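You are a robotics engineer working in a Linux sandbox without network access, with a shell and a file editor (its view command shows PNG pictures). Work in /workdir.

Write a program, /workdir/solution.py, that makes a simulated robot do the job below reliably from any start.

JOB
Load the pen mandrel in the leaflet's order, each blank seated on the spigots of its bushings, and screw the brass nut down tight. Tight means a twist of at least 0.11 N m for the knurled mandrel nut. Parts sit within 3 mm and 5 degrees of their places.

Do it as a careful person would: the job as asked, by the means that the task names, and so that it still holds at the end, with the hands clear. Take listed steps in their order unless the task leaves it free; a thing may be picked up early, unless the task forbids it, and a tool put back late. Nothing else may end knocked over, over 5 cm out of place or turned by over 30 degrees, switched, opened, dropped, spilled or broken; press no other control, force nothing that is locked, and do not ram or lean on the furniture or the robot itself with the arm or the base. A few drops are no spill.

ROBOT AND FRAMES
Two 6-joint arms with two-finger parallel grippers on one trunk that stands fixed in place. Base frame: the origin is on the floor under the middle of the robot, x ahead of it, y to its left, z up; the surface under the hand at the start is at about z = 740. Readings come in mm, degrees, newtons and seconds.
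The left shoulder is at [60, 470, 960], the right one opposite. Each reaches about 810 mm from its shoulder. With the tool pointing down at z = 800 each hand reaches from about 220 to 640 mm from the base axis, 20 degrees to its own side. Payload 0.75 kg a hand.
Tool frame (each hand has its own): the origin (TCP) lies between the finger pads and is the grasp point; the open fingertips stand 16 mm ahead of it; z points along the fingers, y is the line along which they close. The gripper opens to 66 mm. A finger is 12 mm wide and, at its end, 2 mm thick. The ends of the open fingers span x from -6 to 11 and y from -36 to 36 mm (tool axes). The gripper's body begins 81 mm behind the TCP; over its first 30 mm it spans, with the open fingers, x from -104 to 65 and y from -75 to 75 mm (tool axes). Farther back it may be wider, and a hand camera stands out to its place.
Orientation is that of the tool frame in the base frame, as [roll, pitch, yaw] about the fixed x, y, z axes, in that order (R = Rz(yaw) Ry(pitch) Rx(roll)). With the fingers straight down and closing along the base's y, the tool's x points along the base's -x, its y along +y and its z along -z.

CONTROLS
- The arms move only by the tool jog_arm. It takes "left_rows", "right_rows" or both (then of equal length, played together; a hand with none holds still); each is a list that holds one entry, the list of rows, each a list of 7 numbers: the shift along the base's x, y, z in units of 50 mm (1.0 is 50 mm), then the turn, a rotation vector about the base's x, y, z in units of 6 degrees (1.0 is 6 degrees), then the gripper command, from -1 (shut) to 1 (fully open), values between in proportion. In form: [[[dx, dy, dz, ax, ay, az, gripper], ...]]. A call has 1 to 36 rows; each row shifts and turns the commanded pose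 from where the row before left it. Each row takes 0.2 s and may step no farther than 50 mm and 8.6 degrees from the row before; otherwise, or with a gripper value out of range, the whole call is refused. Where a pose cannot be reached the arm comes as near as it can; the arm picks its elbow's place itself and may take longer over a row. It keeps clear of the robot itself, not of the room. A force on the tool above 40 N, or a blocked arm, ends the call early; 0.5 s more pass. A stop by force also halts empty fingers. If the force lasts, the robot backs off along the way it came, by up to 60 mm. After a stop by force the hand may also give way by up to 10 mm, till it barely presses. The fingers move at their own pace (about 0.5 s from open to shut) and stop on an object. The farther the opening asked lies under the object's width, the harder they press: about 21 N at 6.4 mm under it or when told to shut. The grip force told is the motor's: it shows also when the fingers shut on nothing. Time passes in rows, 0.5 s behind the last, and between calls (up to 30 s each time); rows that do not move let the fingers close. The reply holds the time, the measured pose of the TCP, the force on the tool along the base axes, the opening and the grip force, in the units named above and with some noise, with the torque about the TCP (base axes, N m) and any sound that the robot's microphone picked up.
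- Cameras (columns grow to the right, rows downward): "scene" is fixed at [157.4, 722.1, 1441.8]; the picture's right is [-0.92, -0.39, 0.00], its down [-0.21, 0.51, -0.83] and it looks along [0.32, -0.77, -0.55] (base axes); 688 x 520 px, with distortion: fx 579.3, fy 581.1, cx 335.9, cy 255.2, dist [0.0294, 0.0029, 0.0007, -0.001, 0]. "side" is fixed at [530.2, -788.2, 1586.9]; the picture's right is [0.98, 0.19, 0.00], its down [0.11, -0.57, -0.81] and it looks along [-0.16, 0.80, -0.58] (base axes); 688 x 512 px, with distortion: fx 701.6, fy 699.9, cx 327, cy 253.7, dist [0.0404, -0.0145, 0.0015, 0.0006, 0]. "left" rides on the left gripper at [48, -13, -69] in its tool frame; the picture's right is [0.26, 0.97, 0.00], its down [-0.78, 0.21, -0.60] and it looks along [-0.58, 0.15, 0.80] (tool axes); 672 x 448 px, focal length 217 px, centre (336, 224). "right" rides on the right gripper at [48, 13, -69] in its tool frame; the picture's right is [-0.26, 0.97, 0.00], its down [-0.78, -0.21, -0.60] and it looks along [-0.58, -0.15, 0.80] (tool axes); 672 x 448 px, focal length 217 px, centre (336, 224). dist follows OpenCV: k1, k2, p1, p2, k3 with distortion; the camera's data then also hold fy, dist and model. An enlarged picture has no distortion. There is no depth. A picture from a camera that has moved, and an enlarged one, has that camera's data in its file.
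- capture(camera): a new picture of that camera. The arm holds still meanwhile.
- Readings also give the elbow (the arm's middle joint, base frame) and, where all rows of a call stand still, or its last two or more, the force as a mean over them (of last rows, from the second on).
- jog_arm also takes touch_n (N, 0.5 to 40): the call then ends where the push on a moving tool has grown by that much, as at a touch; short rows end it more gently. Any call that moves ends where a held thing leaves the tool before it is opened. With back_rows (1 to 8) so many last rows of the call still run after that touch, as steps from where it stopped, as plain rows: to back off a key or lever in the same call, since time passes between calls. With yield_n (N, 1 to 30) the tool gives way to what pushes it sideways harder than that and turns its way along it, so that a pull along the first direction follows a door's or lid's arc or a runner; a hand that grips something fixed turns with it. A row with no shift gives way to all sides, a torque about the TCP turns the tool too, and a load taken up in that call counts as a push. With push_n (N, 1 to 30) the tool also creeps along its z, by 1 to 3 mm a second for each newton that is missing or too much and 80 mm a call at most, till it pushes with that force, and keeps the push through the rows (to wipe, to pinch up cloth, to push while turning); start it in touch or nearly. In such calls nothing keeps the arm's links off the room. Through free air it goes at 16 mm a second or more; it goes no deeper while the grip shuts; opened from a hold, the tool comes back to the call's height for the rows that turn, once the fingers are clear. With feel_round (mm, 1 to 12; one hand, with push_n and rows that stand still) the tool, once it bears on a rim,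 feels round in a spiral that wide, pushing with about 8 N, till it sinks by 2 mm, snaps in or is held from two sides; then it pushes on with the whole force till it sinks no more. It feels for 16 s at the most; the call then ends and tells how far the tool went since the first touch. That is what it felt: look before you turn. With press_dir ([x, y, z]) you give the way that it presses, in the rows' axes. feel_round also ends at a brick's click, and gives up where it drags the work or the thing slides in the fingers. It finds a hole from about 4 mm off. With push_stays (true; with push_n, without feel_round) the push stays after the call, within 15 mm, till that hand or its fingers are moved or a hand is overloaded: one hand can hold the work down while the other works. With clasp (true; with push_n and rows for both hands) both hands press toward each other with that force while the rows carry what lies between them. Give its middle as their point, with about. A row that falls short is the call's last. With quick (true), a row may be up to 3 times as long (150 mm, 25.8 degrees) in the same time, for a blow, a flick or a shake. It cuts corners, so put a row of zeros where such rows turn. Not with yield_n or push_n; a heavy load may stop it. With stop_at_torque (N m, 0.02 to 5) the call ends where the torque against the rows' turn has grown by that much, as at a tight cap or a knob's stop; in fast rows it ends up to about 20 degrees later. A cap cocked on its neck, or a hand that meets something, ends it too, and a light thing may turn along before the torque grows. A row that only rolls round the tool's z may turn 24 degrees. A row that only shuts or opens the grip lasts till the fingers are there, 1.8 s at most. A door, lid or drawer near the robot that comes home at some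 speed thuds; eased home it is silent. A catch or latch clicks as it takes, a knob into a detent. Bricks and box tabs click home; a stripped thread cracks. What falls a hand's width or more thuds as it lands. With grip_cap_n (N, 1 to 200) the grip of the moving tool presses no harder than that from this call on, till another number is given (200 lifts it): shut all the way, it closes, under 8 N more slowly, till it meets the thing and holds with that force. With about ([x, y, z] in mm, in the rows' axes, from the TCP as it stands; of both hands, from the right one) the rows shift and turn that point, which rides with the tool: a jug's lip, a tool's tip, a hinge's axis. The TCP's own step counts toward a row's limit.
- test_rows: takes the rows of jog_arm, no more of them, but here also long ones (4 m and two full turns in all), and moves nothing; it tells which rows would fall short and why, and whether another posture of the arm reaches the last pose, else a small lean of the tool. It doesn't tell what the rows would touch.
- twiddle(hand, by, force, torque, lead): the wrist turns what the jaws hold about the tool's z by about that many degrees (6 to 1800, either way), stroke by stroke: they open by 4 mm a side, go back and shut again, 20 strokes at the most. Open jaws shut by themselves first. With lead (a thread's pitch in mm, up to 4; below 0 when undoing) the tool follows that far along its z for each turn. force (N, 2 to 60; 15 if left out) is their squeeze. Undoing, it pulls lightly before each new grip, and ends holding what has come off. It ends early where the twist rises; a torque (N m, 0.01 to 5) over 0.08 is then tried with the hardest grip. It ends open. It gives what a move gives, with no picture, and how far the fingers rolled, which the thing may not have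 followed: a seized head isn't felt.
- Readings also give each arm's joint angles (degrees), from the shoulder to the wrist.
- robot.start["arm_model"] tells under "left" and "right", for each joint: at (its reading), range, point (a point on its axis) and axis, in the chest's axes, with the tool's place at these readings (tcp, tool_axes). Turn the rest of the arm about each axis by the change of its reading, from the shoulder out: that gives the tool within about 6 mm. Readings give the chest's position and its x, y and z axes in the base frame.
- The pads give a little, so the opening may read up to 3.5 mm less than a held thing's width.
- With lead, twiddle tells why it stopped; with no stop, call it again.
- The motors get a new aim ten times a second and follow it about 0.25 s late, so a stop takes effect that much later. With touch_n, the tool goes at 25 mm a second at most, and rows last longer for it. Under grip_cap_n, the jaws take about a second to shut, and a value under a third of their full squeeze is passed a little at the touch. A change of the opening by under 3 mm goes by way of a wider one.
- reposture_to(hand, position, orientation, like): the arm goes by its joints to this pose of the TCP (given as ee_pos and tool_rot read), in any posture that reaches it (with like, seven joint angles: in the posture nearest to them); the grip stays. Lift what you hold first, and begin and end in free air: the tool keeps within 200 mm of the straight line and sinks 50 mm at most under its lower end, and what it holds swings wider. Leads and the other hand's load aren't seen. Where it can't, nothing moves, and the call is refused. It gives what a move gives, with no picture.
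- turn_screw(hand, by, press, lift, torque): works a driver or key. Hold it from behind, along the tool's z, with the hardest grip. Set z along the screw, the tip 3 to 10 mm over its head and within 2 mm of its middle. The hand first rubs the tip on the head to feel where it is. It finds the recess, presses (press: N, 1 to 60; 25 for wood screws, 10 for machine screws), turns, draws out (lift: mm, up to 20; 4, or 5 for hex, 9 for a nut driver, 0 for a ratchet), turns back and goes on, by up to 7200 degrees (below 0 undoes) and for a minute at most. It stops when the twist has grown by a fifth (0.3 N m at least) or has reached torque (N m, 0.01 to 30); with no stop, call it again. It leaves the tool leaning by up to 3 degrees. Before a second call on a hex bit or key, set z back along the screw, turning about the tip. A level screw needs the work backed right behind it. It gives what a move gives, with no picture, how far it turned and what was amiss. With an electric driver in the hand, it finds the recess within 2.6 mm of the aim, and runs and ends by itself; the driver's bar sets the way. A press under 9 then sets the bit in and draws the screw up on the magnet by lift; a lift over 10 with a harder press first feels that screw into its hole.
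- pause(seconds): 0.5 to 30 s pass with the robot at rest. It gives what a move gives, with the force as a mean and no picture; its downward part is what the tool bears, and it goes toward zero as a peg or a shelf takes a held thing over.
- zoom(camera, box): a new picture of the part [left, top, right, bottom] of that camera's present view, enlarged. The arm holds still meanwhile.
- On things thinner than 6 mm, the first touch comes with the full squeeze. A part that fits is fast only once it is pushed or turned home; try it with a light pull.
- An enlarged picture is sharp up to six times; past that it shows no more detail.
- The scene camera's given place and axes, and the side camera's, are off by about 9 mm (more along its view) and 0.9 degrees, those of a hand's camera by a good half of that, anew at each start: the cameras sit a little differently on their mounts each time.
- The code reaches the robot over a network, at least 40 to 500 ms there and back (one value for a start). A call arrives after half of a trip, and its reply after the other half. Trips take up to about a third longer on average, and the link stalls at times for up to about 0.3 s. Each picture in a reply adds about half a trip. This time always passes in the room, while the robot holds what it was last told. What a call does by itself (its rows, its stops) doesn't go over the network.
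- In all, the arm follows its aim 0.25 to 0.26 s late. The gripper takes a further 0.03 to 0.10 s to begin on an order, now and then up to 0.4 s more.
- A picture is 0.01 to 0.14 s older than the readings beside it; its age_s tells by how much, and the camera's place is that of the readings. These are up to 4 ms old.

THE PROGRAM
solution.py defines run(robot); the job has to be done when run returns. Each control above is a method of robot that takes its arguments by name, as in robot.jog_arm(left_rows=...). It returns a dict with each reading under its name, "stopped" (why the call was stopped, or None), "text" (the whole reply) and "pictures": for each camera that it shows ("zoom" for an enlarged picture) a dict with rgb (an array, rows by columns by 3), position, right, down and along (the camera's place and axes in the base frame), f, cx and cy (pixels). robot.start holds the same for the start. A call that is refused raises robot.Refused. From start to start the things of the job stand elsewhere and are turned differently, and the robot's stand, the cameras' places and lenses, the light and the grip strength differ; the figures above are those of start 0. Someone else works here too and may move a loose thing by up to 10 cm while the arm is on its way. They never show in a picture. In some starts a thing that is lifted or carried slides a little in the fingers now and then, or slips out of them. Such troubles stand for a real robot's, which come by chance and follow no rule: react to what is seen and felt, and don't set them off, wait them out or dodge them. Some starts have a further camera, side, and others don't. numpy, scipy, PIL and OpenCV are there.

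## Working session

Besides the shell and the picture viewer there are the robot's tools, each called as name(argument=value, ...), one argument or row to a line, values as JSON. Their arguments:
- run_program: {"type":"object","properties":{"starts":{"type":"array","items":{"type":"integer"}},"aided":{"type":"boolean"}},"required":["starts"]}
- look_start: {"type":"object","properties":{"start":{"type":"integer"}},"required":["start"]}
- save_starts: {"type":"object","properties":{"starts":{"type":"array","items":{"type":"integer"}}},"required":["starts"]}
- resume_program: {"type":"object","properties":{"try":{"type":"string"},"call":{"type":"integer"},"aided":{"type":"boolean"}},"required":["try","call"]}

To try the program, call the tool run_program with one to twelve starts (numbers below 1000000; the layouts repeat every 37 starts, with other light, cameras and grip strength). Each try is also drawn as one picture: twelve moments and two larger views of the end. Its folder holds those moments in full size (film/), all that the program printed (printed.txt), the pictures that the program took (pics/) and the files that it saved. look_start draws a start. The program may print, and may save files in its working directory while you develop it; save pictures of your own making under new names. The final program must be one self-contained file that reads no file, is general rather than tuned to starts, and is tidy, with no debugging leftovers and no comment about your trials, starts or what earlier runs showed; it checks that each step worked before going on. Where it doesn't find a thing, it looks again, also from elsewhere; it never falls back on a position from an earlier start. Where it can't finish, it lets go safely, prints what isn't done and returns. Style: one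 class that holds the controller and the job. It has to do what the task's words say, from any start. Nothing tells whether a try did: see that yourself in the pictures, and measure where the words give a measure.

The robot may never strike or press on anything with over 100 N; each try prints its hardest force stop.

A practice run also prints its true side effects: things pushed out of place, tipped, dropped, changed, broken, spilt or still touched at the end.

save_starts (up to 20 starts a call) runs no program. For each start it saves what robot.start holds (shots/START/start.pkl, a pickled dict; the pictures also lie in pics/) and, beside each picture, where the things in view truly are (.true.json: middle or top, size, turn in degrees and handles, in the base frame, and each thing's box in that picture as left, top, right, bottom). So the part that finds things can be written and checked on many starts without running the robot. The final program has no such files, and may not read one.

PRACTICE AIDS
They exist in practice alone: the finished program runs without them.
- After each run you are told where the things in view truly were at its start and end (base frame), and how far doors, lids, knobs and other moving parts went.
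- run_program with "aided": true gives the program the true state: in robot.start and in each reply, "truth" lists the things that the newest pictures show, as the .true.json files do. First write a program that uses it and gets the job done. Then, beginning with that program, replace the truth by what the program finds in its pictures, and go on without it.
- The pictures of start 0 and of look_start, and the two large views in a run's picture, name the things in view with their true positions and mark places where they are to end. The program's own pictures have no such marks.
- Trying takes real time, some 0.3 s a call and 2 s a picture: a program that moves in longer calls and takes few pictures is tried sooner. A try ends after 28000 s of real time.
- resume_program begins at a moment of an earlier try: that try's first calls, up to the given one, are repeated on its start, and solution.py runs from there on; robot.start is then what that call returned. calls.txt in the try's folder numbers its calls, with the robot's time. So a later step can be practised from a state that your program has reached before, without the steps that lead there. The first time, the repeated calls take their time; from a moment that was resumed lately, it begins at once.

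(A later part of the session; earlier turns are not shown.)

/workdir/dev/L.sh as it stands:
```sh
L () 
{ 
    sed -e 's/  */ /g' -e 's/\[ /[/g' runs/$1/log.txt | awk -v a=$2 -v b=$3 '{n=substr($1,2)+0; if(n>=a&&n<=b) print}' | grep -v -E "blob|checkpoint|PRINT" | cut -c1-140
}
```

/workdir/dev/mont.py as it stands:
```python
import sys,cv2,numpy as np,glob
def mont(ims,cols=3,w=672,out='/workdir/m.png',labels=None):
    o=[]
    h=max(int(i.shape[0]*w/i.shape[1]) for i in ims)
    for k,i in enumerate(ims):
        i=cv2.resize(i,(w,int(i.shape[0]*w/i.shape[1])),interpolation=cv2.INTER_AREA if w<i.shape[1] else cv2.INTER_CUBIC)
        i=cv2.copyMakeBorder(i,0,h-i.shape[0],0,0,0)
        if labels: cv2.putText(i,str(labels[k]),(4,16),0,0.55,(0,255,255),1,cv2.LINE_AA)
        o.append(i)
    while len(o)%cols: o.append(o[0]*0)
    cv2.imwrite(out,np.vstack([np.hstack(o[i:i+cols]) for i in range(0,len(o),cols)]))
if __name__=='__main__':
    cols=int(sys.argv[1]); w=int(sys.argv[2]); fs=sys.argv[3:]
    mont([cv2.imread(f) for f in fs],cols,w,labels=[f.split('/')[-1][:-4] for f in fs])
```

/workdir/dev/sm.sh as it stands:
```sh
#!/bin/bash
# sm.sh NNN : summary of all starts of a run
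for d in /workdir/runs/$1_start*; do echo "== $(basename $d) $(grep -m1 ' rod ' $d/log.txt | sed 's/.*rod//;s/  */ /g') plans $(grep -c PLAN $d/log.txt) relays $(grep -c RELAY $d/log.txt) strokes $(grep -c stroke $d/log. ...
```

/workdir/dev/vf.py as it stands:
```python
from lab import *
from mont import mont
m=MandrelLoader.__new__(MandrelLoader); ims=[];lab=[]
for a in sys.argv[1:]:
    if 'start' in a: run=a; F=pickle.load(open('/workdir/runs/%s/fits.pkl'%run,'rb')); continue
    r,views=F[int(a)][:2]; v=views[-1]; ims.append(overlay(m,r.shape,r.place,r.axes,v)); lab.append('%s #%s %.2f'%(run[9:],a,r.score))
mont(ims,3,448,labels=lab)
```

run_program(
  starts=[82,48,123,13,15,54,55,57,21,22,23,24],
)

```text
start 82: the program ran to its end; ended at 1080 s after 499 calls; force stops 0; side effects: none; picture: runs/038_start82/film.png
truly, at the start (base frame, mm): black spacer middle [352.0, -59.0, 747.0], turned -14.0 degrees; end bushing middle [241.0, -6.0, 749.0], turned -133.0 degrees; purple pen blank middle [508.0, -122.0, 766.0], turned 113.0 degrees; middle bushing middle [262.0, -64.0, 752.0], turned 89.0 degrees; yellow pen blank middle [281.0, -117.0, 762.0], turned 57.0 degrees; end bushing middle [361.0, -202.0, 767.0], turned -70.0 degrees; black spacer middle [423.0, -24.0, 755.0], turned -126.0 degrees; nylon washer middle [271.0, -235.0, 768.0], turned -70.0 degrees; knurled mandrel nut middle [306.0, -6.0, 748.0], turned -70.0 degrees; maple peg middle [328.0, -353.0, 784.0], turned -90.0 degrees; maple peg middle [383.0, -353.0, 784.0], turned -90.0 degrees; maple peg middle [273.0, -353.0, 784.0], turned -90.0 degrees; right peg board middle [339.0, -210.0, 760.0], turned -70.0 degrees; maple peg middle [328.0, -407.0, 784.0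], turned -90.0 degrees; maple peg middle [383.0, -407.0, 784.0], turned -90.0 degrees; maple peg middle [273.0, -407.0, 784.0], turned -90.0 degrees
truly, at the end (base frame, mm): black spacer middle [352.0, -59.0, 747.0], turned -14.0 degrees; end bushing middle [241.0, -6.0, 749.0], turned -133.0 degrees; purple pen blank middle [508.0, -122.0, 766.0], turned 113.0 degrees; middle bushing middle [262.0, -64.0, 752.0], turned 89.0 degrees; yellow pen blank middle [281.0, -117.0, 762.0], turned 57.0 degrees; end bushing middle [361.0, -202.0, 767.0], turned -70.0 degrees; black spacer middle [423.0, -24.0, 755.0], turned -126.0 degrees; nylon washer middle [271.0, -235.0, 768.0], turned -70.0 degrees; knurled mandrel nut middle [306.0, -6.0, 748.0], turned -70.0 degrees; maple peg middle [273.0, -407.0, 784.0], turned -90.0 degrees; maple peg middle [328.0, -407.0, 784.0], turned -90.0 degrees; maple peg middle [273.0, -353.0, 784.0], turned -90.0 degrees; maple peg middle [328.0, -353.0, 784.0], turned -90.0 degrees; maple peg middle [383.0, -407.0, 784.0], turned -90.0 degrees; maple peg middle [383.0, -353.0, 784.0], turned -90.0 degrees; amber pressure plate middle [263.0, 390.0, 745.0], turned -90.0 degrees

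start 48: the program ran to its end; ended at 1862 s after 1115 calls; force stops 0; side effects: none; picture: runs/038_start48/film.png
truly, at the start (base frame, mm): black spacer middle [308.0, 268.0, 765.0], turned 59.0 degrees; end bushing middle [478.0, 30.0, 749.0], turned -109.0 degrees; purple pen blank middle [438.0, 27.0, 766.0], turned 108.0 degrees; middle bushing middle [517.0, -36.0, 752.0], turned -92.0 degrees; yellow pen blank middle [308.0, 91.0, 762.0], turned -27.0 degrees; end bushing middle [341.0, -46.0, 767.0], turned -87.0 degrees; black spacer middle [316.0, 152.0, 747.0], turned -88.0 degrees; nylon washer middle [245.0, -51.0, 768.0], turned -87.0 degrees; knurled mandrel nut middle [415.0, 225.0, 748.0], turned -25.0 degrees; mug tree post middle [363.0, -580.0, 862.0], turned -90.0 degrees; star knob middle [383.0, 485.0, 753.0], turned -90.0 degrees; star knob middle [463.0, 485.0, 753.0], turned -90.0 degrees; left peg board middle [392.0, 320.0, 760.0], turned -75.0 degrees; amber pressure plate middle [263.0, 540.0, 745.0], turned -90.0 degrees; mug tree foot middle [348.0, -400.0, 751.0], turned -90.0 degrees; post board middle [328.0, -580.0, 749.0], turned -90.0 degrees
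truly, at the end (base frame, mm): black spacer middle [398.0, 120.0, 920.0], turned -62.0 degrees; end bushing middle [398.0, 120.0, 793.0], turned -102.0 degrees; purple pen blank middle [398.0, 121.0, 821.0], turned -3.0 degrees; middle bushing middle [398.0, 120.0, 852.0], turned -103.0 degrees; yellow pen blank middle [398.0, 120.0, 880.0], turned 88.0 degrees; end bushing middle [398.0, 120.0, 904.0], turned -74.0 degrees; black spacer middle [398.0, 120.0, 777.0], turned -72.0 degrees; nylon washer middle [398.0, 120.0, 929.0], turned -27.0 degrees; knurled mandrel nut middle [398.0, 120.0, 940.0], turned -120.0 degrees; mug tree post middle [363.0, -580.0, 862.0], turned -90.0 degrees; mug tree foot middle [348.0, -400.0, 751.0], turned -90.0 degrees; maple peg middle [273.0, -257.0, 784.0], turned -90.0 degrees; amber pressure plate middle [263.0, 540.0, 745.0], turned -90.0 degrees; star knob middle [383.0, 485.0, 753.0], turned -90.0 degrees; post board middle [328.0, -580.0, 749.0], turned -90.0 degrees; maple peg middle [328.0, -257.0, 784.0], turned -90.0 degrees

start 123: the program ran to its end; ended at 1916 s after 1433 calls; force stops 0; side effects: none; picture: runs/038_start123/film.png
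truly, at the start (base frame, mm): black spacer middle [237.0, 337.0, 747.0], turned 49.0 degrees; end bushing middle [440.0, 340.0, 749.0], turned 84.0 degrees; purple pen blank middle [420.0, 39.0, 766.0], turned -43.0 degrees; middle bushing middle [344.0, 54.0, 752.0], turned -23.0 degrees; yellow pen blank middle [328.0, 208.0, 762.0], turned 137.0 degrees; end bushing middle [407.0, -30.0, 767.0], turned -90.0 degrees; black spacer middle [346.0, -78.0, 747.0], turned -5.0 degrees; nylon washer middle [311.0, -30.0, 768.0], turned -90.0 degrees; knurled mandrel nut middle [403.0, -112.0, 748.0], turned -109.0 degrees; left peg board middle [383.0, 270.0, 760.0], turned -90.0 degrees; maple peg middle [273.0, -203.0, 784.0], turned -90.0 degrees; maple peg middle [328.0, -203.0, 784.0], turned -90.0 degrees; right peg board middle [383.0, -30.0, 760.0], turned -90.0 degrees; maple peg middle [383.0, -203.0, 784.0], turned -90.0 degrees; maple peg middle [273.0, -257.0, 784.0], turned -90.0 degrees; maple peg middle [328.0, -257.0, 784.0], turned -90.0 degrees
truly, at the end (base frame, mm): black spacer middle [398.0, 120.0, 777.0], turned -129.0 degrees; end bushing middle [398.0, 120.0, 793.0], turned 89.0 degrees; purple pen blank middle [398.0, 120.0, 821.0], turned -91.0 degrees; middle bushing middle [398.0, 120.0, 852.0], turned -136.0 degrees; yellow pen blank middle [398.0, 121.0, 880.0], turned -1.0 degrees; end bushing middle [398.0, 121.0, 904.0], turned -91.0 degrees; black spacer middle [398.0, 120.0, 920.0], turned 42.0 degrees; nylon washer middle [398.0, 120.0, 929.0], turned -51.0 degrees; knurled mandrel nut middle [398.0, 120.0, 940.0], turned -134.0 degrees; mug tree post middle [363.0, -580.0, 862.0], turned -90.0 degrees; mug tree foot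 middle [348.0, -400.0, 751.0], turned -90.0 degrees; maple peg middle [273.0, -257.0, 784.0], turned -90.0 degrees; star knob middle [383.0, 485.0, 753.0], turned -90.0 degrees; maple peg middle [328.0, -257.0, 784.0], turned -90.0 degrees; amber pressure plate middle [263.0, 540.0, 745.0], turned -90.0 degrees; post board middle [328.0, -580.0, 749.0], turned -90.0 degrees

start 13: the program ran to its end; ended at 1510 s after 1009 calls; force stops 0; side effects: none; picture: runs/038_start13/film.png
truly, at the start (base frame, mm): black spacer middle [276.0, 274.0, 747.0], turned -127.0 degrees; end bushing middle [478.0, -4.0, 749.0], turned 43.0 degrees; purple pen blank middle [507.0, 80.0, 766.0], turned 6.0 degrees; middle bushing middle [467.0, 60.0, 752.0], turned -75.0 degrees; yellow pen blank middle [366.0, -190.0, 762.0], turned -165.0 degrees; end bushing middle [467.0, -93.0, 767.0], turned -83.0 degrees; black spacer middle [257.0, -30.0, 747.0], turned 131.0 degrees; nylon washer middle [372.0, -105.0, 768.0], turned -83.0 degrees; knurled mandrel nut middle [461.0, -182.0, 748.0], turned -78.0 degrees; maple peg middle [328.0, -253.0, 784.0], turned -90.0 degrees; maple peg middle [273.0, -253.0, 784.0], turned -90.0 degrees; maple peg middle [383.0, -253.0, 784.0], turned -90.0 degrees; maple peg middle [328.0, -307.0, 784.0], turned -90.0 degrees; maple peg middle [273.0, -307.0, 784.0], turned -90.0 degrees; maple peg middle [383.0, -307.0, 784.0], turned -90.0 degrees; dowel board middle [328.0, -280.0, 749.0], turned -90.0 degrees
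truly, at the end (base frame, mm): black spacer middle [398.0, 70.0, 920.0], turned -68.0 degrees; end bushing middle [398.0, 70.0, 793.0], turned 60.0 degrees; purple pen blank middle [398.0, 70.0, 821.0], turned -88.0 degrees; middle bushing middle [398.0, 70.0, 852.0], turned 2.0 degrees; yellow pen blank middle [399.0, 70.0, 880.0], turned -2.0 degrees; end bushing middle [398.0, 70.0, 904.0], turned -146.0 degrees; black spacer middle [398.0, 70.0, 777.0], turned -106.0 degrees; nylon washer middle [398.0, 70.0, 929.0], turned -65.0 degrees; knurled mandrel nut middle [398.0, 70.0, 940.0], turned -11.0 degrees; mug tree post middle [363.0, -630.0, 862.0], turned -90.0 degrees; maple peg middle [273.0, -307.0, 784.0], turned -90.0 degrees; maple peg middle [328.0, -307.0, 784.0], turned -90.0 degrees; mug tree foot middle [348.0, -450.0, 751.0], turned -90.0 degrees; amber pressure plate middle [263.0, 490.0, 745.0], turned -90.0 degrees; maple peg middle [383.0, -307.0, 784.0], turned -90.0 degrees; maple peg middle [273.0, -253.0, 784.0], turned -90.0 degrees

start 15: the program ran to its end; ended at 1593 s after 1120 calls; force stops 0; side effects: none; picture: runs/038_start15/film.png
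truly, at the start (base frame, mm): black spacer middle [519.0, 279.0, 747.0], turned 13.0 degrees; end bushing middle [324.0, 315.0, 749.0], turned -53.0 degrees; purple pen blank middle [272.0, 29.0, 766.0], turned -38.0 degrees; middle bushing middle [235.0, 127.0, 752.0], turned -133.0 degrees; yellow pen blank middle [213.0, -95.0, 750.0], turned 81.0 degrees; end bushing middle [364.0, -63.0, 767.0], turned -85.0 degrees; black spacer middle [520.0, -152.0, 747.0], turned -163.0 degrees; nylon washer middle [268.0, -71.0, 768.0], turned -85.0 degrees; knurled mandrel nut middle [484.0, 104.0, 748.0], turned 36.0 degrees; maple peg middle [273.0, -253.0, 784.0], turned -90.0 degrees; maple peg middle [328.0, -253.0, 784.0], turned -90.0 degrees; maple peg middle [383.0, -253.0, 784.0], turned -90.0 degrees; right peg board middle [340.0, -65.0, 760.0], turned -85.0 degrees; maple peg middle [273.0, -307.0, 784.0], turned -90.0 degrees; maple peg middle [328.0, -307.0, 784.0], turned -90.0 degrees; maple peg middle [383.0, -307.0, 784.0], turned -90.0 degrees
truly, at the end (base frame, mm): black spacer middle [398.0, 70.0, 920.0], turned 83.0 degrees; end bushing middle [398.0, 70.0, 793.0], turned -35.0 degrees; purple pen blank middle [398.0, 70.0, 821.0], turned -2.0 degrees; middle bushing middle [398.0, 70.0, 852.0], turned -139.0 degrees; yellow pen blank middle [398.0, 70.0, 880.0], turned -2.0 degrees; end bushing middle [398.0, 70.0, 904.0], turned -85.0 degrees; black spacer middle [398.0, 70.0, 777.0], turned -124.0 degrees; nylon washer middle [398.0, 70.0, 929.0], turned -67.0 degrees; knurled mandrel nut middle [398.0, 70.0, 940.0], turned 45.0 degrees; mug tree post middle [363.0, -630.0, 862.0], turned -90.0 degrees; maple peg middle [273.0, -307.0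, 784.0], turned -90.0 degrees; maple peg middle [328.0, -307.0, 784.0], turned -90.0 degrees; mug tree foot middle [348.0, -450.0, 751.0], turned -90.0 degrees; maple peg middle [383.0, -307.0, 784.0], turned -90.0 degrees; amber pressure plate middle [263.0, 490.0, 745.0], turned -90.0 degrees; maple peg middle [273.0, -253.0, 784.0], turned -90.0 degrees

start 54: the program ran to its end; ended at 1739 s after 1231 calls; force stops 0; side effects: none; picture: runs/038_start54/film.png
truly, at the start (base frame, mm): black spacer middle [579.0, 258.0, 747.0], turned -101.0 degrees; end bushing middle [597.0, 114.0, 749.0], turned 102.0 degrees; purple pen blank middle [620.0, 262.0, 766.0], turned 157.0 degrees; middle bushing middle [405.0, 52.0, 752.0], turned 13.0 degrees; yellow pen blank middle [535.0, -211.0, 762.0], turned -123.0 degrees; end bushing middle [586.0, -130.0, 767.0], turned -92.0 degrees; black spacer middle [442.0, -199.0, 747.0], turned 155.0 degrees; nylon washer middle [490.0, -128.0, 768.0], turned -92.0 degrees; knurled mandrel nut middle [354.0, -157.0, 748.0], turned 69.0 degrees; drilled plywood arc middle [414.0, 760.0, 747.0], turned -90.0 degrees; maple peg middle [423.0, -303.0, 784.0], turned -90.0 degrees; maple peg middle [478.0, -303.0, 784.0], turned -90.0 degrees; maple peg middle [423.0, -357.0, 784.0], turned -90.0 degrees; maple peg middle [478.0, -357.0, 784.0], turned -90.0 degrees; maple peg middle [533.0, -303.0, 784.0], turned -90.0 degrees
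truly, at the end (base frame, mm): black spacer middle [548.0, 20.0, 777.0], turned -144.0 degrees; end bushing middle [548.0, 20.0, 793.0], turned 67.0 degrees; purple pen blank middle [548.0, 20.0, 821.0], turned 140.0 degrees; middle bushing middle [548.0, 20.0, 852.0], turned -35.0 degrees; yellow pen blank middle [547.0, 20.0, 880.0], turned -90.0 degrees; end bushing middle [548.0, 20.0, 904.0], turned -119.0 degrees; black spacer middle [548.0, 20.0, 920.0], turned -167.0 degrees; nylon washer middle [548.0, 20.0, 929.0], turned -142.0 degrees; knurled mandrel nut middle [548.0, 20.0, 940.0], turned 89.0 degrees; maple peg middle [423.0, -357.0, 784.0], turned -90.0 degrees; maple peg middle [423.0, -303.0, 784.0], turned -90.0 degrees; maple peg middle [478.0, -357.0, 784.0], turned -90.0 degrees; amber pressure plate middle [413.0, 440.0, 745.0], turned -90.0 degrees; maple peg middle [478.0, -303.0, 784.0], turned -90.0 degrees; mug tree post middle [513.0, -680.0, 862.0], turned -90.0 degrees; maple peg middle [533.0, -357.0, 784.0], turned -90.0 degrees

start 55: the program ran to its end; ended at 1028 s after 787 calls; force stops 0; side effects: none; picture: runs/038_start55/film.png
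truly, at the start (base frame, mm): black spacer middle [413.0, 75.0, 747.0], turned -46.0 degrees; end bushing middle [361.0, -192.0, 749.0], turned -99.0 degrees; purple pen blank middle [283.0, -62.0, 766.0], turned -71.0 degrees; middle bushing middle [470.0, 9.0, 770.0], turned 12.0 degrees; yellow pen blank middle [337.0, -100.0, 762.0], turned 71.0 degrees; end bushing middle [405.0, -284.0, 767.0], turned -76.0 degrees; black spacer middle [343.0, -43.0, 747.0], turned 27.0 degrees; nylon washer middle [312.0, -307.0, 768.0], turned -76.0 degrees; knurled mandrel nut middle [483.0, -130.0, 748.0], turned -121.0 degrees; left peg board middle [383.0, 20.0, 760.0], turned -90.0 degrees; right peg board middle [381.0, -290.0, 760.0], turned -76.0 degrees; star knob middle [383.0, 235.0, 753.0], turned -90.0 degrees; amber pressure plate middle [263.0, 290.0, 745.0], turned -90.0 degrees; maple peg middle [328.0, -453.0, 784.0], turned -90.0 degrees; star knob middle [463.0, 235.0, 753.0], turned -90.0 degrees; maple peg middle [273.0, -453.0, 784.0], turned -90.0 degrees
truly, at the end (base frame, mm): black spacer middle [398.0, -130.0, 920.0], turned -6.0 degrees; end bushing middle [398.0, -130.0, 793.0], turned -153.0 degrees; purple pen blank middle [398.0, -129.0, 821.0], turned -89.0 degrees; middle bushing middle [398.0, -130.0, 852.0], turned 41.0 degrees; yellow pen blank middle [398.0, -130.0, 880.0], turned 177.0 degrees; end bushing middle [398.0, -130.0, 904.0], turned -158.0 degrees; black spacer middle [398.0, -130.0, 777.0], turned 64.0 degrees; nylon washer middle [398.0, -130.0, 929.0], turned 43.0 degrees; knurled mandrel nut middle [398.0, -130.0, 940.0], turned 133.0 degrees; maple peg middle [273.0, -453.0, 784.0], turned -90.0 degrees;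 maple peg middle [273.0, -507.0, 784.0], turned -90.0 degrees; maple peg middle [328.0, -453.0, 784.0], turned -90.0 degrees; maple peg middle [328.0, -507.0, 784.0], turned -90.0 degrees; maple peg middle [383.0, -453.0, 784.0], turned -90.0 degrees; maple peg middle [383.0, -507.0, 784.0], turned -90.0 degrees; dowel board middle [328.0, -480.0, 749.0], turned -90.0 degrees

start 57: the program ran to its end; ended at 1349 s after 1025 calls; force stops 0; side effects: none; picture: runs/038_start57/film.png
truly, at the start (base frame, mm): black spacer middle [508.0, 207.0, 747.0], turned -7.0 degrees; end bushing middle [306.0, 166.0, 749.0], turned 103.0 degrees; purple pen blank middle [319.0, 210.0, 766.0], turned -109.0 degrees; middle bushing middle [528.0, 341.0, 752.0], turned -11.0 degrees; yellow pen blank middle [530.0, -55.0, 762.0], turned 130.0 degrees; end bushing middle [450.0, 9.0, 767.0], turned -103.0 degrees; black spacer middle [508.0, 12.0, 765.0], turned -128.0 degrees; nylon washer middle [356.0, 30.0, 768.0], turned -103.0 degrees; knurled mandrel nut middle [433.0, -130.0, 748.0], turned 41.0 degrees; maple peg middle [323.0, -203.0, 784.0], turned -90.0 degrees; maple peg middle [378.0, -203.0, 784.0], turned -90.0 degrees; maple peg middle [323.0, -257.0, 784.0], turned -90.0 degrees; maple peg middle [433.0, -203.0, 784.0], turned -90.0 degrees; maple peg middle [378.0, -257.0, 784.0], turned -90.0 degrees; maple peg middle [433.0, -257.0, 784.0], turned -90.0 degrees; right peg board middle [426.0, 14.0, 760.0], turned -103.0 degrees
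truly, at the end (base frame, mm): black spacer middle [448.0, 120.0, 777.0], turned 93.0 degrees; end bushing middle [448.0, 120.0, 793.0], turned -21.0 degrees; purple pen blank middle [447.0, 120.0, 821.0], turned 0.0 degrees; middle bushing middle [448.0, 120.0, 852.0], turned -106.0 degrees; yellow pen blank middle [447.0, 120.0, 880.0], turned -179.0 degrees; end bushing middle [448.0, 120.0, 904.0], turned -82.0 degrees; black spacer middle [448.0, 120.0, 920.0], turned -98.0 degrees; nylon washer middle [448.0, 120.0, 929.0], turned -140.0 degrees; knurled mandrel nut middle [448.0, 120.0, 940.0], turned -24.0 degrees; mug tree post middle [413.0, -580.0, 862.0], turned -90.0 degrees; maple peg middle [323.0, -257.0, 784.0], turned -90.0 degrees; amber pressure plate middle [313.0, 540.0, 745.0], turned -90.0 degrees; mug tree foot middle [398.0, -400.0, 751.0], turned -90.0 degrees; maple peg middle [378.0, -257.0, 784.0], turned -90.0 degrees; post board middle [378.0, -580.0, 749.0], turned -90.0 degrees; star knob middle [433.0, 485.0, 753.0], turned -90.0 degrees

start 21: the program ran to its end; ended at 1608 s after 1316 calls; force stops 0; side effects: none; picture: runs/038_start21/film.png
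truly, at the start (base frame, mm): black spacer middle [550.0, 320.0, 747.0], turned 170.0 degrees; end bushing middle [504.0, 107.0, 749.0], turned 105.0 degrees; purple pen blank middle [466.0, 342.0, 766.0], turned -168.0 degrees; middle bushing middle [575.0, 119.0, 752.0], turned -110.0 degrees; yellow pen blank middle [566.0, 40.0, 762.0], turned -120.0 degrees; end bushing middle [515.0, -26.0, 767.0], turned -86.0 degrees; black spacer middle [394.0, 203.0, 747.0], turned -109.0 degrees; nylon washer middle [420.0, -33.0, 768.0], turned -86.0 degrees; knurled mandrel nut middle [488.0, -134.0, 748.0], turned 21.0 degrees; mug tree post middle [413.0, -580.0, 862.0], turned -90.0 degrees; maple peg middle [323.0, -257.0, 784.0], turned -90.0 degrees; mug tree foot middle [398.0, -400.0, 751.0], turned -90.0 degrees; maple peg middle [378.0, -257.0, 784.0], turned -90.0 degrees; post board middle [378.0, -580.0, 749.0], turned -90.0 degrees; maple peg middle [433.0, -257.0, 784.0], turned -90.0 degrees; left peg board middle [433.0, 270.0, 760.0], turned -90.0 degrees
truly, at the end (base frame, mm): black spacer middle [448.0, 120.0, 777.0], turned -91.0 degrees; end bushing middle [448.0, 120.0, 793.0], turned 120.0 degrees; purple pen blank middle [447.0, 120.0, 821.0], turned -93.0 degrees; middle bushing middle [448.0, 120.0, 852.0], turned -91.0 degrees; yellow pen blank middle [447.0, 121.0, 880.0], turned -89.0 degrees; end bushing middle [448.0, 120.0, 904.0], turned -42.0 degrees; black spacer middle [448.0, 120.0, 920.0], turned -28.0 degrees; nylon washer middle [448.0, 120.0, 929.0], turned -89.0 degrees; knurled mandrel nut middle [448.0, 120.0, 940.0], turned -51.0 degrees; mug tree post middle [413.0, -580.0, 862.0], turned -90.0 degrees; maple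 peg middle [323.0, -257.0, 784.0], turned -90.0 degrees; amber pressure plate middle [313.0, 540.0, 745.0], turned -90.0 degrees; mug tree foot middle [398.0, -400.0, 751.0], turned -90.0 degrees; post board middle [378.0, -580.0, 749.0], turned -90.0 degrees; maple peg middle [378.0, -257.0, 784.0], turned -90.0 degrees; star knob middle [433.0, 485.0, 753.0], turned -90.0 degrees

start 22: the program ran to its end; ended at 1242 s after 1038 calls; force stops 0; side effects: none; picture: runs/038_start22/film.png
truly, at the start (base frame, mm): black spacer middle [448.0, 65.0, 747.0], turned 79.0 degrees; end bushing middle [299.0, 82.0, 749.0], turned -26.0 degrees; purple pen blank middle [483.0, 102.0, 766.0], turned -84.0 degrees; middle bushing middle [454.0, 318.0, 752.0], turned -17.0 degrees; yellow pen blank middle [336.0, 121.0, 762.0], turned -61.0 degrees; end bushing middle [396.0, -116.0, 767.0], turned -103.0 degrees; black spacer middle [276.0, 158.0, 747.0], turned -42.0 degrees; nylon washer middle [302.0, -94.0, 768.0], turned -103.0 degrees; knurled mandrel nut middle [307.0, -6.0, 748.0], turned -94.0 degrees; left peg board middle [383.0, 220.0, 760.0], turned -90.0 degrees; maple peg middle [273.0, -253.0, 784.0], turned -90.0 degrees; maple peg middle [328.0, -253.0, 784.0], turned -90.0 degrees; right peg board middle [372.0, -110.0, 760.0], turned -103.0 degrees; maple peg middle [383.0, -253.0, 784.0], turned -90.0 degrees; maple peg middle [273.0, -307.0, 784.0], turned -90.0 degrees; maple peg middle [328.0, -307.0, 784.0], turned -90.0 degrees
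truly, at the end (base frame, mm): black spacer middle [398.0, 70.0, 920.0], turned 177.0 degrees; end bushing middle [398.0, 70.0, 793.0], turned -46.0 degrees; purple pen blank middle [399.0, 71.0, 821.0], turned -91.0 degrees; middle bushing middle [398.0, 70.0, 852.0], turned -135.0 degrees; yellow pen blank middle [398.0, 70.0, 880.0], turned 180.0 degrees; end bushing middle [398.0, 70.0, 904.0], turned 148.0 degrees; black spacer middle [398.0, 70.0, 777.0], turned 75.0 degrees; nylon washer middle [398.0, 70.0, 929.0], turned -123.0 degrees; knurled mandrel nut middle [398.0, 70.0, 940.0], turned 178.0 degrees; mug tree post middle [363.0, -630.0, 862.0], turned -90.0 degrees; maple peg middle [273.0, -307.0, 784.0], turned -90.0 degrees; maple peg middle [328.0, -307.0, 784.0], turned -90.0 degrees; mug tree foot middle [348.0, -450.0, 751.0], turned -90.0 degrees; maple peg middle [383.0, -307.0, 784.0], turned -90.0 degrees; amber pressure plate middle [263.0, 490.0, 745.0], turned -90.0 degrees; maple peg middle [273.0, -253.0, 784.0], turned -90.0 degrees

start 23: the program ran to its end; ended at 1343 s after 795 calls; force stops 0; side effects: none; picture: runs/038_start23/film.png
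truly, at the start (base frame, mm): black spacer middle [242.0, 114.0, 747.0], turned 146.0 degrees; end bushing middle [490.0, 68.0, 749.0], turned 37.0 degrees; purple pen blank middle [313.0, 204.0, 766.0], turned -25.0 degrees; middle bushing middle [370.0, 193.0, 752.0], turned -13.0 degrees; yellow pen blank middle [304.0, 17.0, 750.0], turned 174.0 degrees; end bushing middle [364.0, -43.0, 767.0], turned -85.0 degrees; black spacer middle [356.0, -166.0, 747.0], turned -99.0 degrees; nylon washer middle [268.0, -52.0, 768.0], turned -85.0 degrees; knurled mandrel nut middle [255.0, 151.0, 748.0], turned -22.0 degrees; maple peg middle [273.0, -203.0, 784.0], turned -90.0 degrees; maple peg middle [328.0, -203.0, 784.0], turned -90.0 degrees; maple peg middle [383.0, -203.0, 784.0], turned -90.0 degrees; right peg board middle [340.0, -45.0, 760.0], turned -85.0 degrees; maple peg middle [273.0, -257.0, 784.0], turned -90.0 degrees; maple peg middle [328.0, -257.0, 784.0], turned -90.0 degrees; maple peg middle [383.0, -257.0, 784.0], turned -90.0 degrees
truly, at the end (base frame, mm): black spacer middle [398.0, 120.0, 777.0], turned -68.0 degrees; end bushing middle [398.0, 120.0, 793.0], turned 23.0 degrees; purple pen blank middle [398.0, 120.0, 821.0], turned 89.0 degrees; middle bushing middle [398.0, 120.0, 852.0], turned 58.0 degrees; yellow pen blank middle [398.0, 120.0, 880.0], turned -1.0 degrees; end bushing middle [398.0, 120.0, 904.0], turned -56.0 degrees; black spacer middle [398.0, 120.0, 920.0], turned 49.0 degrees; nylon washer middle [398.0, 120.0, 929.0], turned -104.0 degrees; knurled mandrel nut middle [398.0, 120.0, 940.0], turned 39.0 degrees; mug tree post middle [363.0, -580.0, 862.0], turned -90.0 degrees; mug tree foot middle [348.0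, -400.0, 751.0], turned -90.0 degrees; maple peg middle [273.0, -257.0, 784.0], turned -90.0 degrees; star knob middle [383.0, 485.0, 753.0], turned -90.0 degrees; amber pressure plate middle [263.0, 540.0, 745.0], turned -90.0 degrees; maple peg middle [328.0, -257.0, 784.0], turned -90.0 degrees; post board middle [328.0, -580.0, 749.0], turned -90.0 degrees

start 24: the program ran to its end; ended at 1296 s after 1052 calls; force stops 0; side effects: none; picture: runs/038_start24/film.png
truly, at the start (base frame, mm): black spacer middle [439.0, 68.0, 747.0], turned -165.0 degrees; end bushing middle [330.0, 184.0, 749.0], turned -3.0 degrees; purple pen blank middle [475.0, 96.0, 766.0], turned 165.0 degrees; middle bushing middle [491.0, 349.0, 752.0], turned 76.0 degrees; yellow pen blank middle [349.0, -108.0, 762.0], turned -88.0 degrees; end bushing middle [416.0, -30.0, 767.0], turned -97.0 degrees; black spacer middle [233.0, 204.0, 747.0], turned -89.0 degrees; nylon washer middle [320.0, -18.0, 768.0], turned -97.0 degrees; knurled mandrel nut middle [321.0, 59.0, 748.0], turned -70.0 degrees; maple peg middle [273.0, -203.0, 784.0], turned -90.0 degrees; maple peg middle [328.0, -203.0, 784.0], turned -90.0 degrees; maple peg middle [383.0, -203.0, 784.0], turned -90.0 degrees; maple peg middle [273.0, -257.0, 784.0], turned -90.0 degrees; maple peg middle [328.0, -257.0, 784.0], turned -90.0 degrees; left peg board middle [383.0, 270.0, 760.0], turned -90.0 degrees; right peg board middle [392.0, -27.0, 760.0], turned -97.0 degrees
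truly, at the end (base frame, mm): black spacer middle [398.0, 120.0, 920.0], turned 162.0 degrees; end bushing middle [398.0, 120.0, 793.0], turned 2.0 degrees; purple pen blank middle [398.0, 121.0, 821.0], turned -87.0 degrees; middle bushing middle [398.0, 120.0, 852.0], turned -21.0 degrees; yellow pen blank middle [398.0, 121.0, 880.0], turned -2.0 degrees; end bushing middle [398.0, 120.0, 904.0], turned -99.0 degrees; black spacer middle [398.0, 120.0, 777.0], turned 93.0 degrees; nylon washer middle [398.0, 120.0, 929.0], turned -133.0 degrees; knurled mandrel nut middle [398.0, 120.0, 940.0], turned -156.0 degrees; mug tree post middle [363.0, -580.0, 862.0], turned -90.0 degrees; mug tree foot middle [348.0, -400.0, 751.0], turned -90.0 degrees; maple peg middle [273.0, -257.0, 784.0], turned -90.0 degrees; amber pressure plate middle [263.0, 540.0, 745.0], turned -90.0 degrees; post board middle [328.0, -580.0, 749.0], turned -90.0 degrees; star knob middle [383.0, 485.0, 753.0], turned -90.0 degrees; maple peg middle [328.0, -257.0, 784.0], turned -90.0 degrees
```

```bash
cd /workdir; bash dev/sm.sh 038 | cut -c1-170
```

```text
== 038_start123  [397.3 117.2 943.1] 488.13 plans 12 relays 0 strokes 11  left 0.00  [1433 1916] cpu 141.85
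[137 234] SAYS jog_arm ['heard: thud']
[461 537] TROUBLE in advance Runtime the middle bushing is no longer where it was seen
[550 710] RECOVERED 3
[923 1072] TROUBLE in advance Runtime the fingers met something on their way down to the spacer
[994 1206] RECOVERED 6
[1133 1344] TROUBLE in advance Runtime the fingers met something on their way down to the nut
[1191 1464] RECOVERED 8
[1433 1916] PRINT The mandrel is loaded and the nut is tight.
== 038_start13  [402.3 68.6 941.6] 527.49 plans 10 relays 1 strokes 11  left 0.00  [1009 1510] cpu 93.03
[1009 1510] PRINT The mandrel is loaded and the nut is tight.
== 038_start15  [397.6 70.5 941.8] 523.06 plans 12 relays 1 strokes 12  left 0.00  [1120 1593] cpu 196.04
[310 391] TROUBLE in advance Runtime the middle bushing is no longer where it was seen
[425 620] RECOVERED 3
[427 637] TROUBLE in advance Runtime the middle bushing is no longer where it was seen
[514 789] RECOVERED 3
[1120 1593] PRINT The mandrel is loaded and the nut is tight.
== 038_start21  [449.9 119.2 943.4] 524.48 plans 19 relays 2 strokes 11  left 0.00  [1316 1608] cpu 136.39
[150 242] TROUBLE in advance Runtime the end bushing is no longer where it was seen
[246 394] RECOVERED 1
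[1316 1608] PRINT The mandrel is loaded and the nut is tight.
== 038_start22  [399.9 70.5 939.1] 524.49 plans 9 relays 0 strokes 13  left 0.00  [1038 1242] cpu 99.06
[1038 1242] PRINT The mandrel is loaded and the nut is tight.
== 038_start23  [393.7 121.7 942.5] 482.33 plans 9 relays 0 strokes 11  left 0.00  [795 1343] cpu 101.44
[795 1343] PRINT The mandrel is loaded and the nut is tight.
== 038_start24  [401.4 122.1 945.8] 487.42 plans 10 relays 0 strokes 11  left 0.00  [1052 1296] cpu 113.69
[650 672] TROUBLE in advance Runtime the spacer is no longer where it was seen
[721 799] RECOVERED 6
[1052 1296] PRINT The mandrel is loaded and the nut is tight.
== 038_start48  [400.3 122.2 939. ] 486.58 plans 12 relays 0 strokes 11  left 0.00  [1115 1862] cpu 175.12
[149 265] TROUBLE in advance Runtime the end bushing is no longer where it was seen
[250 460] RECOVERED 1
[252 481] TROUBLE in advance Runtime the end bushing is no longer where it was seen
[353 673] RECOVERED 1
[355 700] TROUBLE in advance Runtime the end bushing is no longer where it was seen
[455 895] RECOVERED 1
[1115 1862] PRINT The mandrel is loaded and the nut is tight.
== 038_start54  [552.6 15.8 943.3] 670.01 plans 11 relays 2 strokes 42  left 40.00  [1231 1739] cpu 99.83
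[1231 1739] PRINT The mandrel is loaded and the nut is tight.
== 038_start55  [ 403. -130.9 940.7] 482.32 plans 9 relays 0 strokes 11  right 0.00  [787 1028] cpu 94.82
[787 1028] PRINT The mandrel is loaded and the nut is tight.
== 038_start57  [443.8 120.4 940.6] 519.13 plans 12 relays 2 strokes 12  left 0.00  [1025 1349] cpu 111.31
[771 849] TROUBLE in advance Runtime the nut is no longer where it was seen
[829 966] RECOVERED 8
[1025 1349] PRINT The mandrel is loaded and the nut is tight.
== 038_start82  [394.8 -30.7 942.2] 552.33 plans 5 relays 0 strokes 0  [499 1080] cpu 235.84
[80 193] TROUBLE in advance Runtime the spacer is no longer where it was seen
[181 374] RECOVERED 0
[183 413] TROUBLE in advance Runtime the spacer is no longer where it was seen
[286 602] RECOVERED 0
[288 638] TROUBLE in advance Runtime the spacer is no longer where it was seen
[388 812] RECOVERED 0
[390 848] TROUBLE in advance Runtime the spacer is no longer where it was seen
[491 1031] RECOVERED 0
[493 1067] TROUBLE in advance Runtime the spacer is no longer where it was seen
[499 1080] PRINT Not in place: spacer, end bushing, purple blank, middle bushing, yellow blank, end bushing, spacer, washer, nut.
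```

```bash
cd /workdir; . dev/L.sh; echo 82; L 038_start82 70 81 | grep -v STOCK; echo 48; L 038_start48 140 150;  L 038_start48 250 253; L 038_start48 353 356; L 038_start48 455 460;echo 15; L 038_start15 305 311;  L 038_start15 425 428; L 038_start15 514 518; echo 21; grep -E "PLAN|TROUBLE" runs/038_start21/log.txt | sed 's/  */ /g' | cut -c1-120
```

```text
82
[78 157] rod [394.8 -30.7 942.2] 552.33
[78 157] PLAN spacer left [4.7 17.4 0. ] 16.10 DRAG up1.0
[80 193] fit#0 refit 1 sc 0.00 sz0.0 d [0. 0. 0.] tilt0.0 tool [-41.2 2.1 65.2]
[80 193] TROUBLE in advance Runtime the spacer is no longer where it was seen
48
[144 253] glide 14 err [-0. -0.1 2.8] tilt1.0
[146 254] fit#6 seen_on_rod 1 sc 0.69 sz-0.2 d [-0.9 -0.4 -0.9] tilt0.4 tool [31.4 2. 53. ]
[147 258] PLAN end bushing left (0, 35, 0) 2.07 up1.0
[149 265] fit#7 refit 1 sc 0.18 sz0.4 d [-6.1 2.2 1.4] tilt3.1 tool [41.6 2.5 53.7]
[149 265] TROUBLE in advance Runtime the end bushing is no longer where it was seen
[250 460] STOCK mi[521 -33 748] en[481 33 746] ye[310 94 759] pu[441 30 763] en[344 -44 764] sp[309 271 763] wa[248 -50 767] nu[416 227 747]
[250 460] rod [401.8 122.3 937.8] 487.57
[250 460] RECOVERED 1
[250 460] PLAN end bushing left (0, 35, 0) 2.14 up1.0
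[252 481] fit#10 refit 1 sc 0.14 sz0.5 d [-8.9 3.8 2.3] tilt4.9 tool [45.7 7.1 47.9]
[252 481] TROUBLE in advance Runtime the end bushing is no longer where it was seen
[353 673] STOCK mi[520 -33 748] ye[310 94 759] pu[441 30 763] nu[416 227 747] en[344 -43 763] en[481 33 746] sp[309 272 761] wa[248 -49 770]
[353 673] rod [401.8 122.3 937.8] 487.57
[353 673] RECOVERED 1
[353 673] PLAN end bushing left (0, 35, 0) 2.07 up1.0
[355 700] fit#13 refit 1 sc 0.16 sz0.5 d [-7.2 3.8 2.6] tilt3.4 tool [42.4 7.1 49.1]
[355 700] TROUBLE in advance Runtime the end bushing is no longer where it was seen
[455 895] STOCK mi[521 -33 748] en[481 33 745] ye[310 94 759] pu[441 30 763] nu[416 227 747] en[344 -44 764] sp[309 270 764] wa[248 -49 767]
[455 895] rod [401.8 122.3 937.8] 487.57
[455 895] RECOVERED 1
[455 895] PLAN end bushing left (255, 40, 0) 2.08 up1.0
[457 916] fit#16 refit 1 sc 0.53 sz0.1 d [-0.1 0. 2.2] tilt1.8 tool [38.8 -3.2 55.3]
15
[309 391] glide 7 err [-0.9 1. -0.2] tilt0.9
[310 391] fit#22 refit 2 sc 0.14 sz0.1 d [2.2 6.4 12. ] tilt3.2 tool [9.7 -1.6 13. ]
[310 391] TROUBLE in advance Runtime the middle bushing is no longer where it was seen
[425 620] STOCK nu[484 104 747] en[364 -62 766] ye[214 -96 750] wa[269 -71 768] sp[519 279 744] mi[301 132 745]
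[425 620] rod [397.9 68.3 936.7] 524.91
[425 620] RECOVERED 3
[425 620] PLAN middle bushing left (0, 80, 0) 1.90 up0.2
[427 637] fit#25 refit 1 sc 0.27 sz0.2 d [1. 0. 2.5] tilt80.5 tool [4.8 -5. 63.4]
[427 637] TROUBLE in advance Runtime the middle bushing is no longer where it was seen
[514 789] STOCK mi[301 133 748] en[364 -62 766] ye[214 -96 749] nu[484 104 748] wa[269 -71 767] sp[518 279 744]
[514 789] rod [397.9 68.3 936.7] 524.91
[514 789] RECOVERED 3
[514 789] PLAN middle bushing left (0, 80, 0) 2.40 up0.0
[516 820] fit#28 refit 1 sc 0.47 sz-0.2 d [-0.9 -1.2 -2.3] tilt89.2 tool [-4.7 -6.1 63.1]
21
[78 152] PLAN spacer left (270, 35, 0) 0.79 up1.0
[148 234] PLAN end bushing left (255, 40, 0) 1.30 up1.0
[150 242] TROUBLE in advance Runtime the end bushing is no longer where it was seen
[246 394] PLAN end bushing left (345, 35, 0) 0.85 up1.0
[317 475] PLAN purple blank left (270, 30, 0) 0.03 up1.0
[394 549] PLAN middle bushing left (315, 22, 0) 0.19 up1.0
[488 634] PLAN end bushing left (15, -140, 0) 5.46 RELAY up-1.0
[538 689] PLAN yellow blank left [ 0. 18. 0.] 14.03 DRAG up1.0
[582 732] PLAN yellow blank left [ 0. 18. 0.] 14.05 DRAG up1.0
[621 766] PLAN yellow blank left [ 0. 18. 0.] 14.03 DRAG up1.0
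[659 798] PLAN yellow blank left [ 0. 18. 0.] 14.13 DRAG up1.0
[695 828] PLAN yellow blank left [ 0. 18. 0.] 14.13 DRAG up1.0
[732 861] PLAN yellow blank left [ 0. 18. 0.] 14.23 DRAG up1.0
[768 892] PLAN yellow blank left [ 0. 18. 0.] 14.29 DRAG up1.0
[802 921] PLAN yellow blank left (270, 22, 0) 14.05 up1.0
[874 990] PLAN end bushing left (0, 50, 0) 0.82 up-0.0
[945 1058] PLAN spacer left (240, 8, 0) 0.04 up1.0
[1008 1121] PLAN washer left (315, 22, 0) 0.06 up1.0
[1081 1185] PLAN nut right (0, 0, 0) 2.90 RELAY up1.0
[1135 1242] PLAN nut left (0, 8, 0) 0.40 up1.0
```

```bash
cd /workdir; . dev/L.sh; L 038_start15 296 311; L 038_start21 146 151;  L 038_start24 640 651; L 038_start123 450 462; L 038_start57 760 772; cd dev; python3 vf.py 038_start82 0 038_start48 7 16 038_start15 21 22 25 038_start21 7 | cut -c1-150
```

```text
[297 375] glide 3 err [0.6 0.4 1.1] tilt1.5
[297 375] feel True 3 err [0.6 0.4 -5.4] stall 0 F [-2.5, 1.2, 2.0] rimz 798.37
[299 376] fit#20 seen_on_rod 1 sc 0.87 sz0.2 d [-0.3 0.7 -0.8] tilt0.1 tool [10.4 0.9 23.6]
[300 379] PLAN middle bushing left (225, 22, 0) 0.20 up1.0
[302 385] fit#21 refit 1 sc 0.58 sz-0.2 d [-0.4 -0.4 -2.8] tilt0.4 tool [19.5 -4.4 62.4]
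[309 391] glide 7 err [-0.9 1. -0.2] tilt0.9
[310 391] fit#22 refit 2 sc 0.14 sz0.1 d [2.2 6.4 12. ] tilt3.2 tool [9.7 -1.6 13. ]
[310 391] TROUBLE in advance Runtime the middle bushing is no longer where it was seen
[147 231] fit#6 seen_on_rod 1 sc 0.62 sz-0.3 d [0.7 0.2 -0.7] tilt0.2 tool [31.9 -1.2 54.2]
[148 234] PLAN end bushing left (255, 40, 0) 1.30 up1.0
[150 242] fit#7 refit 1 sc 0.07 sz0.2 d [-7.4 2.6 3. ] tilt1.8 tool [39.8 -10.6 51.6]
[150 242] TROUBLE in advance Runtime the end bushing is no longer where it was seen
[641 650] glide 4 err [0.3 0.6 1.9] tilt0.4
[641 650] feel True 13 err [0.3 0.6 -6.1] stall 0 F [-0.8, 1.4, 3.4] rimz 941.87
[645 653] glide 4 err [0.3 0.2 1.5] tilt0.5
[647 654] fit#41 seen_on_rod 1 sc 0.70 sz0.2 d [-0.2 0.5 -0. ] tilt0.2 tool [6.9 1.2 22.3]
[648 656] PLAN spacer left (45, 35, 0) 3.12 up1.0
[650 672] fit#42 refit 1 sc 0.11 sz-0.1 d [1.3 1.9 0.8] tilt3.4 tool [32.4 4.1 64.7]
[650 672] TROUBLE in advance Runtime the spacer is no longer where it was seen
[450 522] fit#20 seen_on_rod 1 sc 0.84 sz-0.0 d [-0. 0.7 -0.1] tilt0.1 tool [10.7 -1. 28.4]
[451 525] PLAN middle bushing left (0, 15, 0) 0.18 up1.0
[453 530] fit#21 refit 1 sc 0.61 sz0.1 d [-0.2 -0.1 1.8] tilt0.8 tool [18.4 2.3 62.8]
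[460 537] glide 7 err [-0.8 0. 0.9] tilt0.9
[461 537] fit#22 refit 2 sc 0.30 sz-2.4 d [-1.5 1.7 4.4] tilt0.2 tool [6.3 1.6 23.9]
[461 537] TROUBLE in advance Runtime the middle bushing is no longer where it was seen
[766 832] glide 13 err [-0.5 1. 6.4] tilt0.4
[768 836] PLAN nut left (0, 8, 0) 0.40 up1.0
[771 849] fit#60 refit 1 sc 0.02 sz-0.0 d [3.2 4. 1.9] tilt0.6 tool [4.6 3. 60.3]
[771 849] TROUBLE in advance Runtime the nut is no longer where it was seen
```

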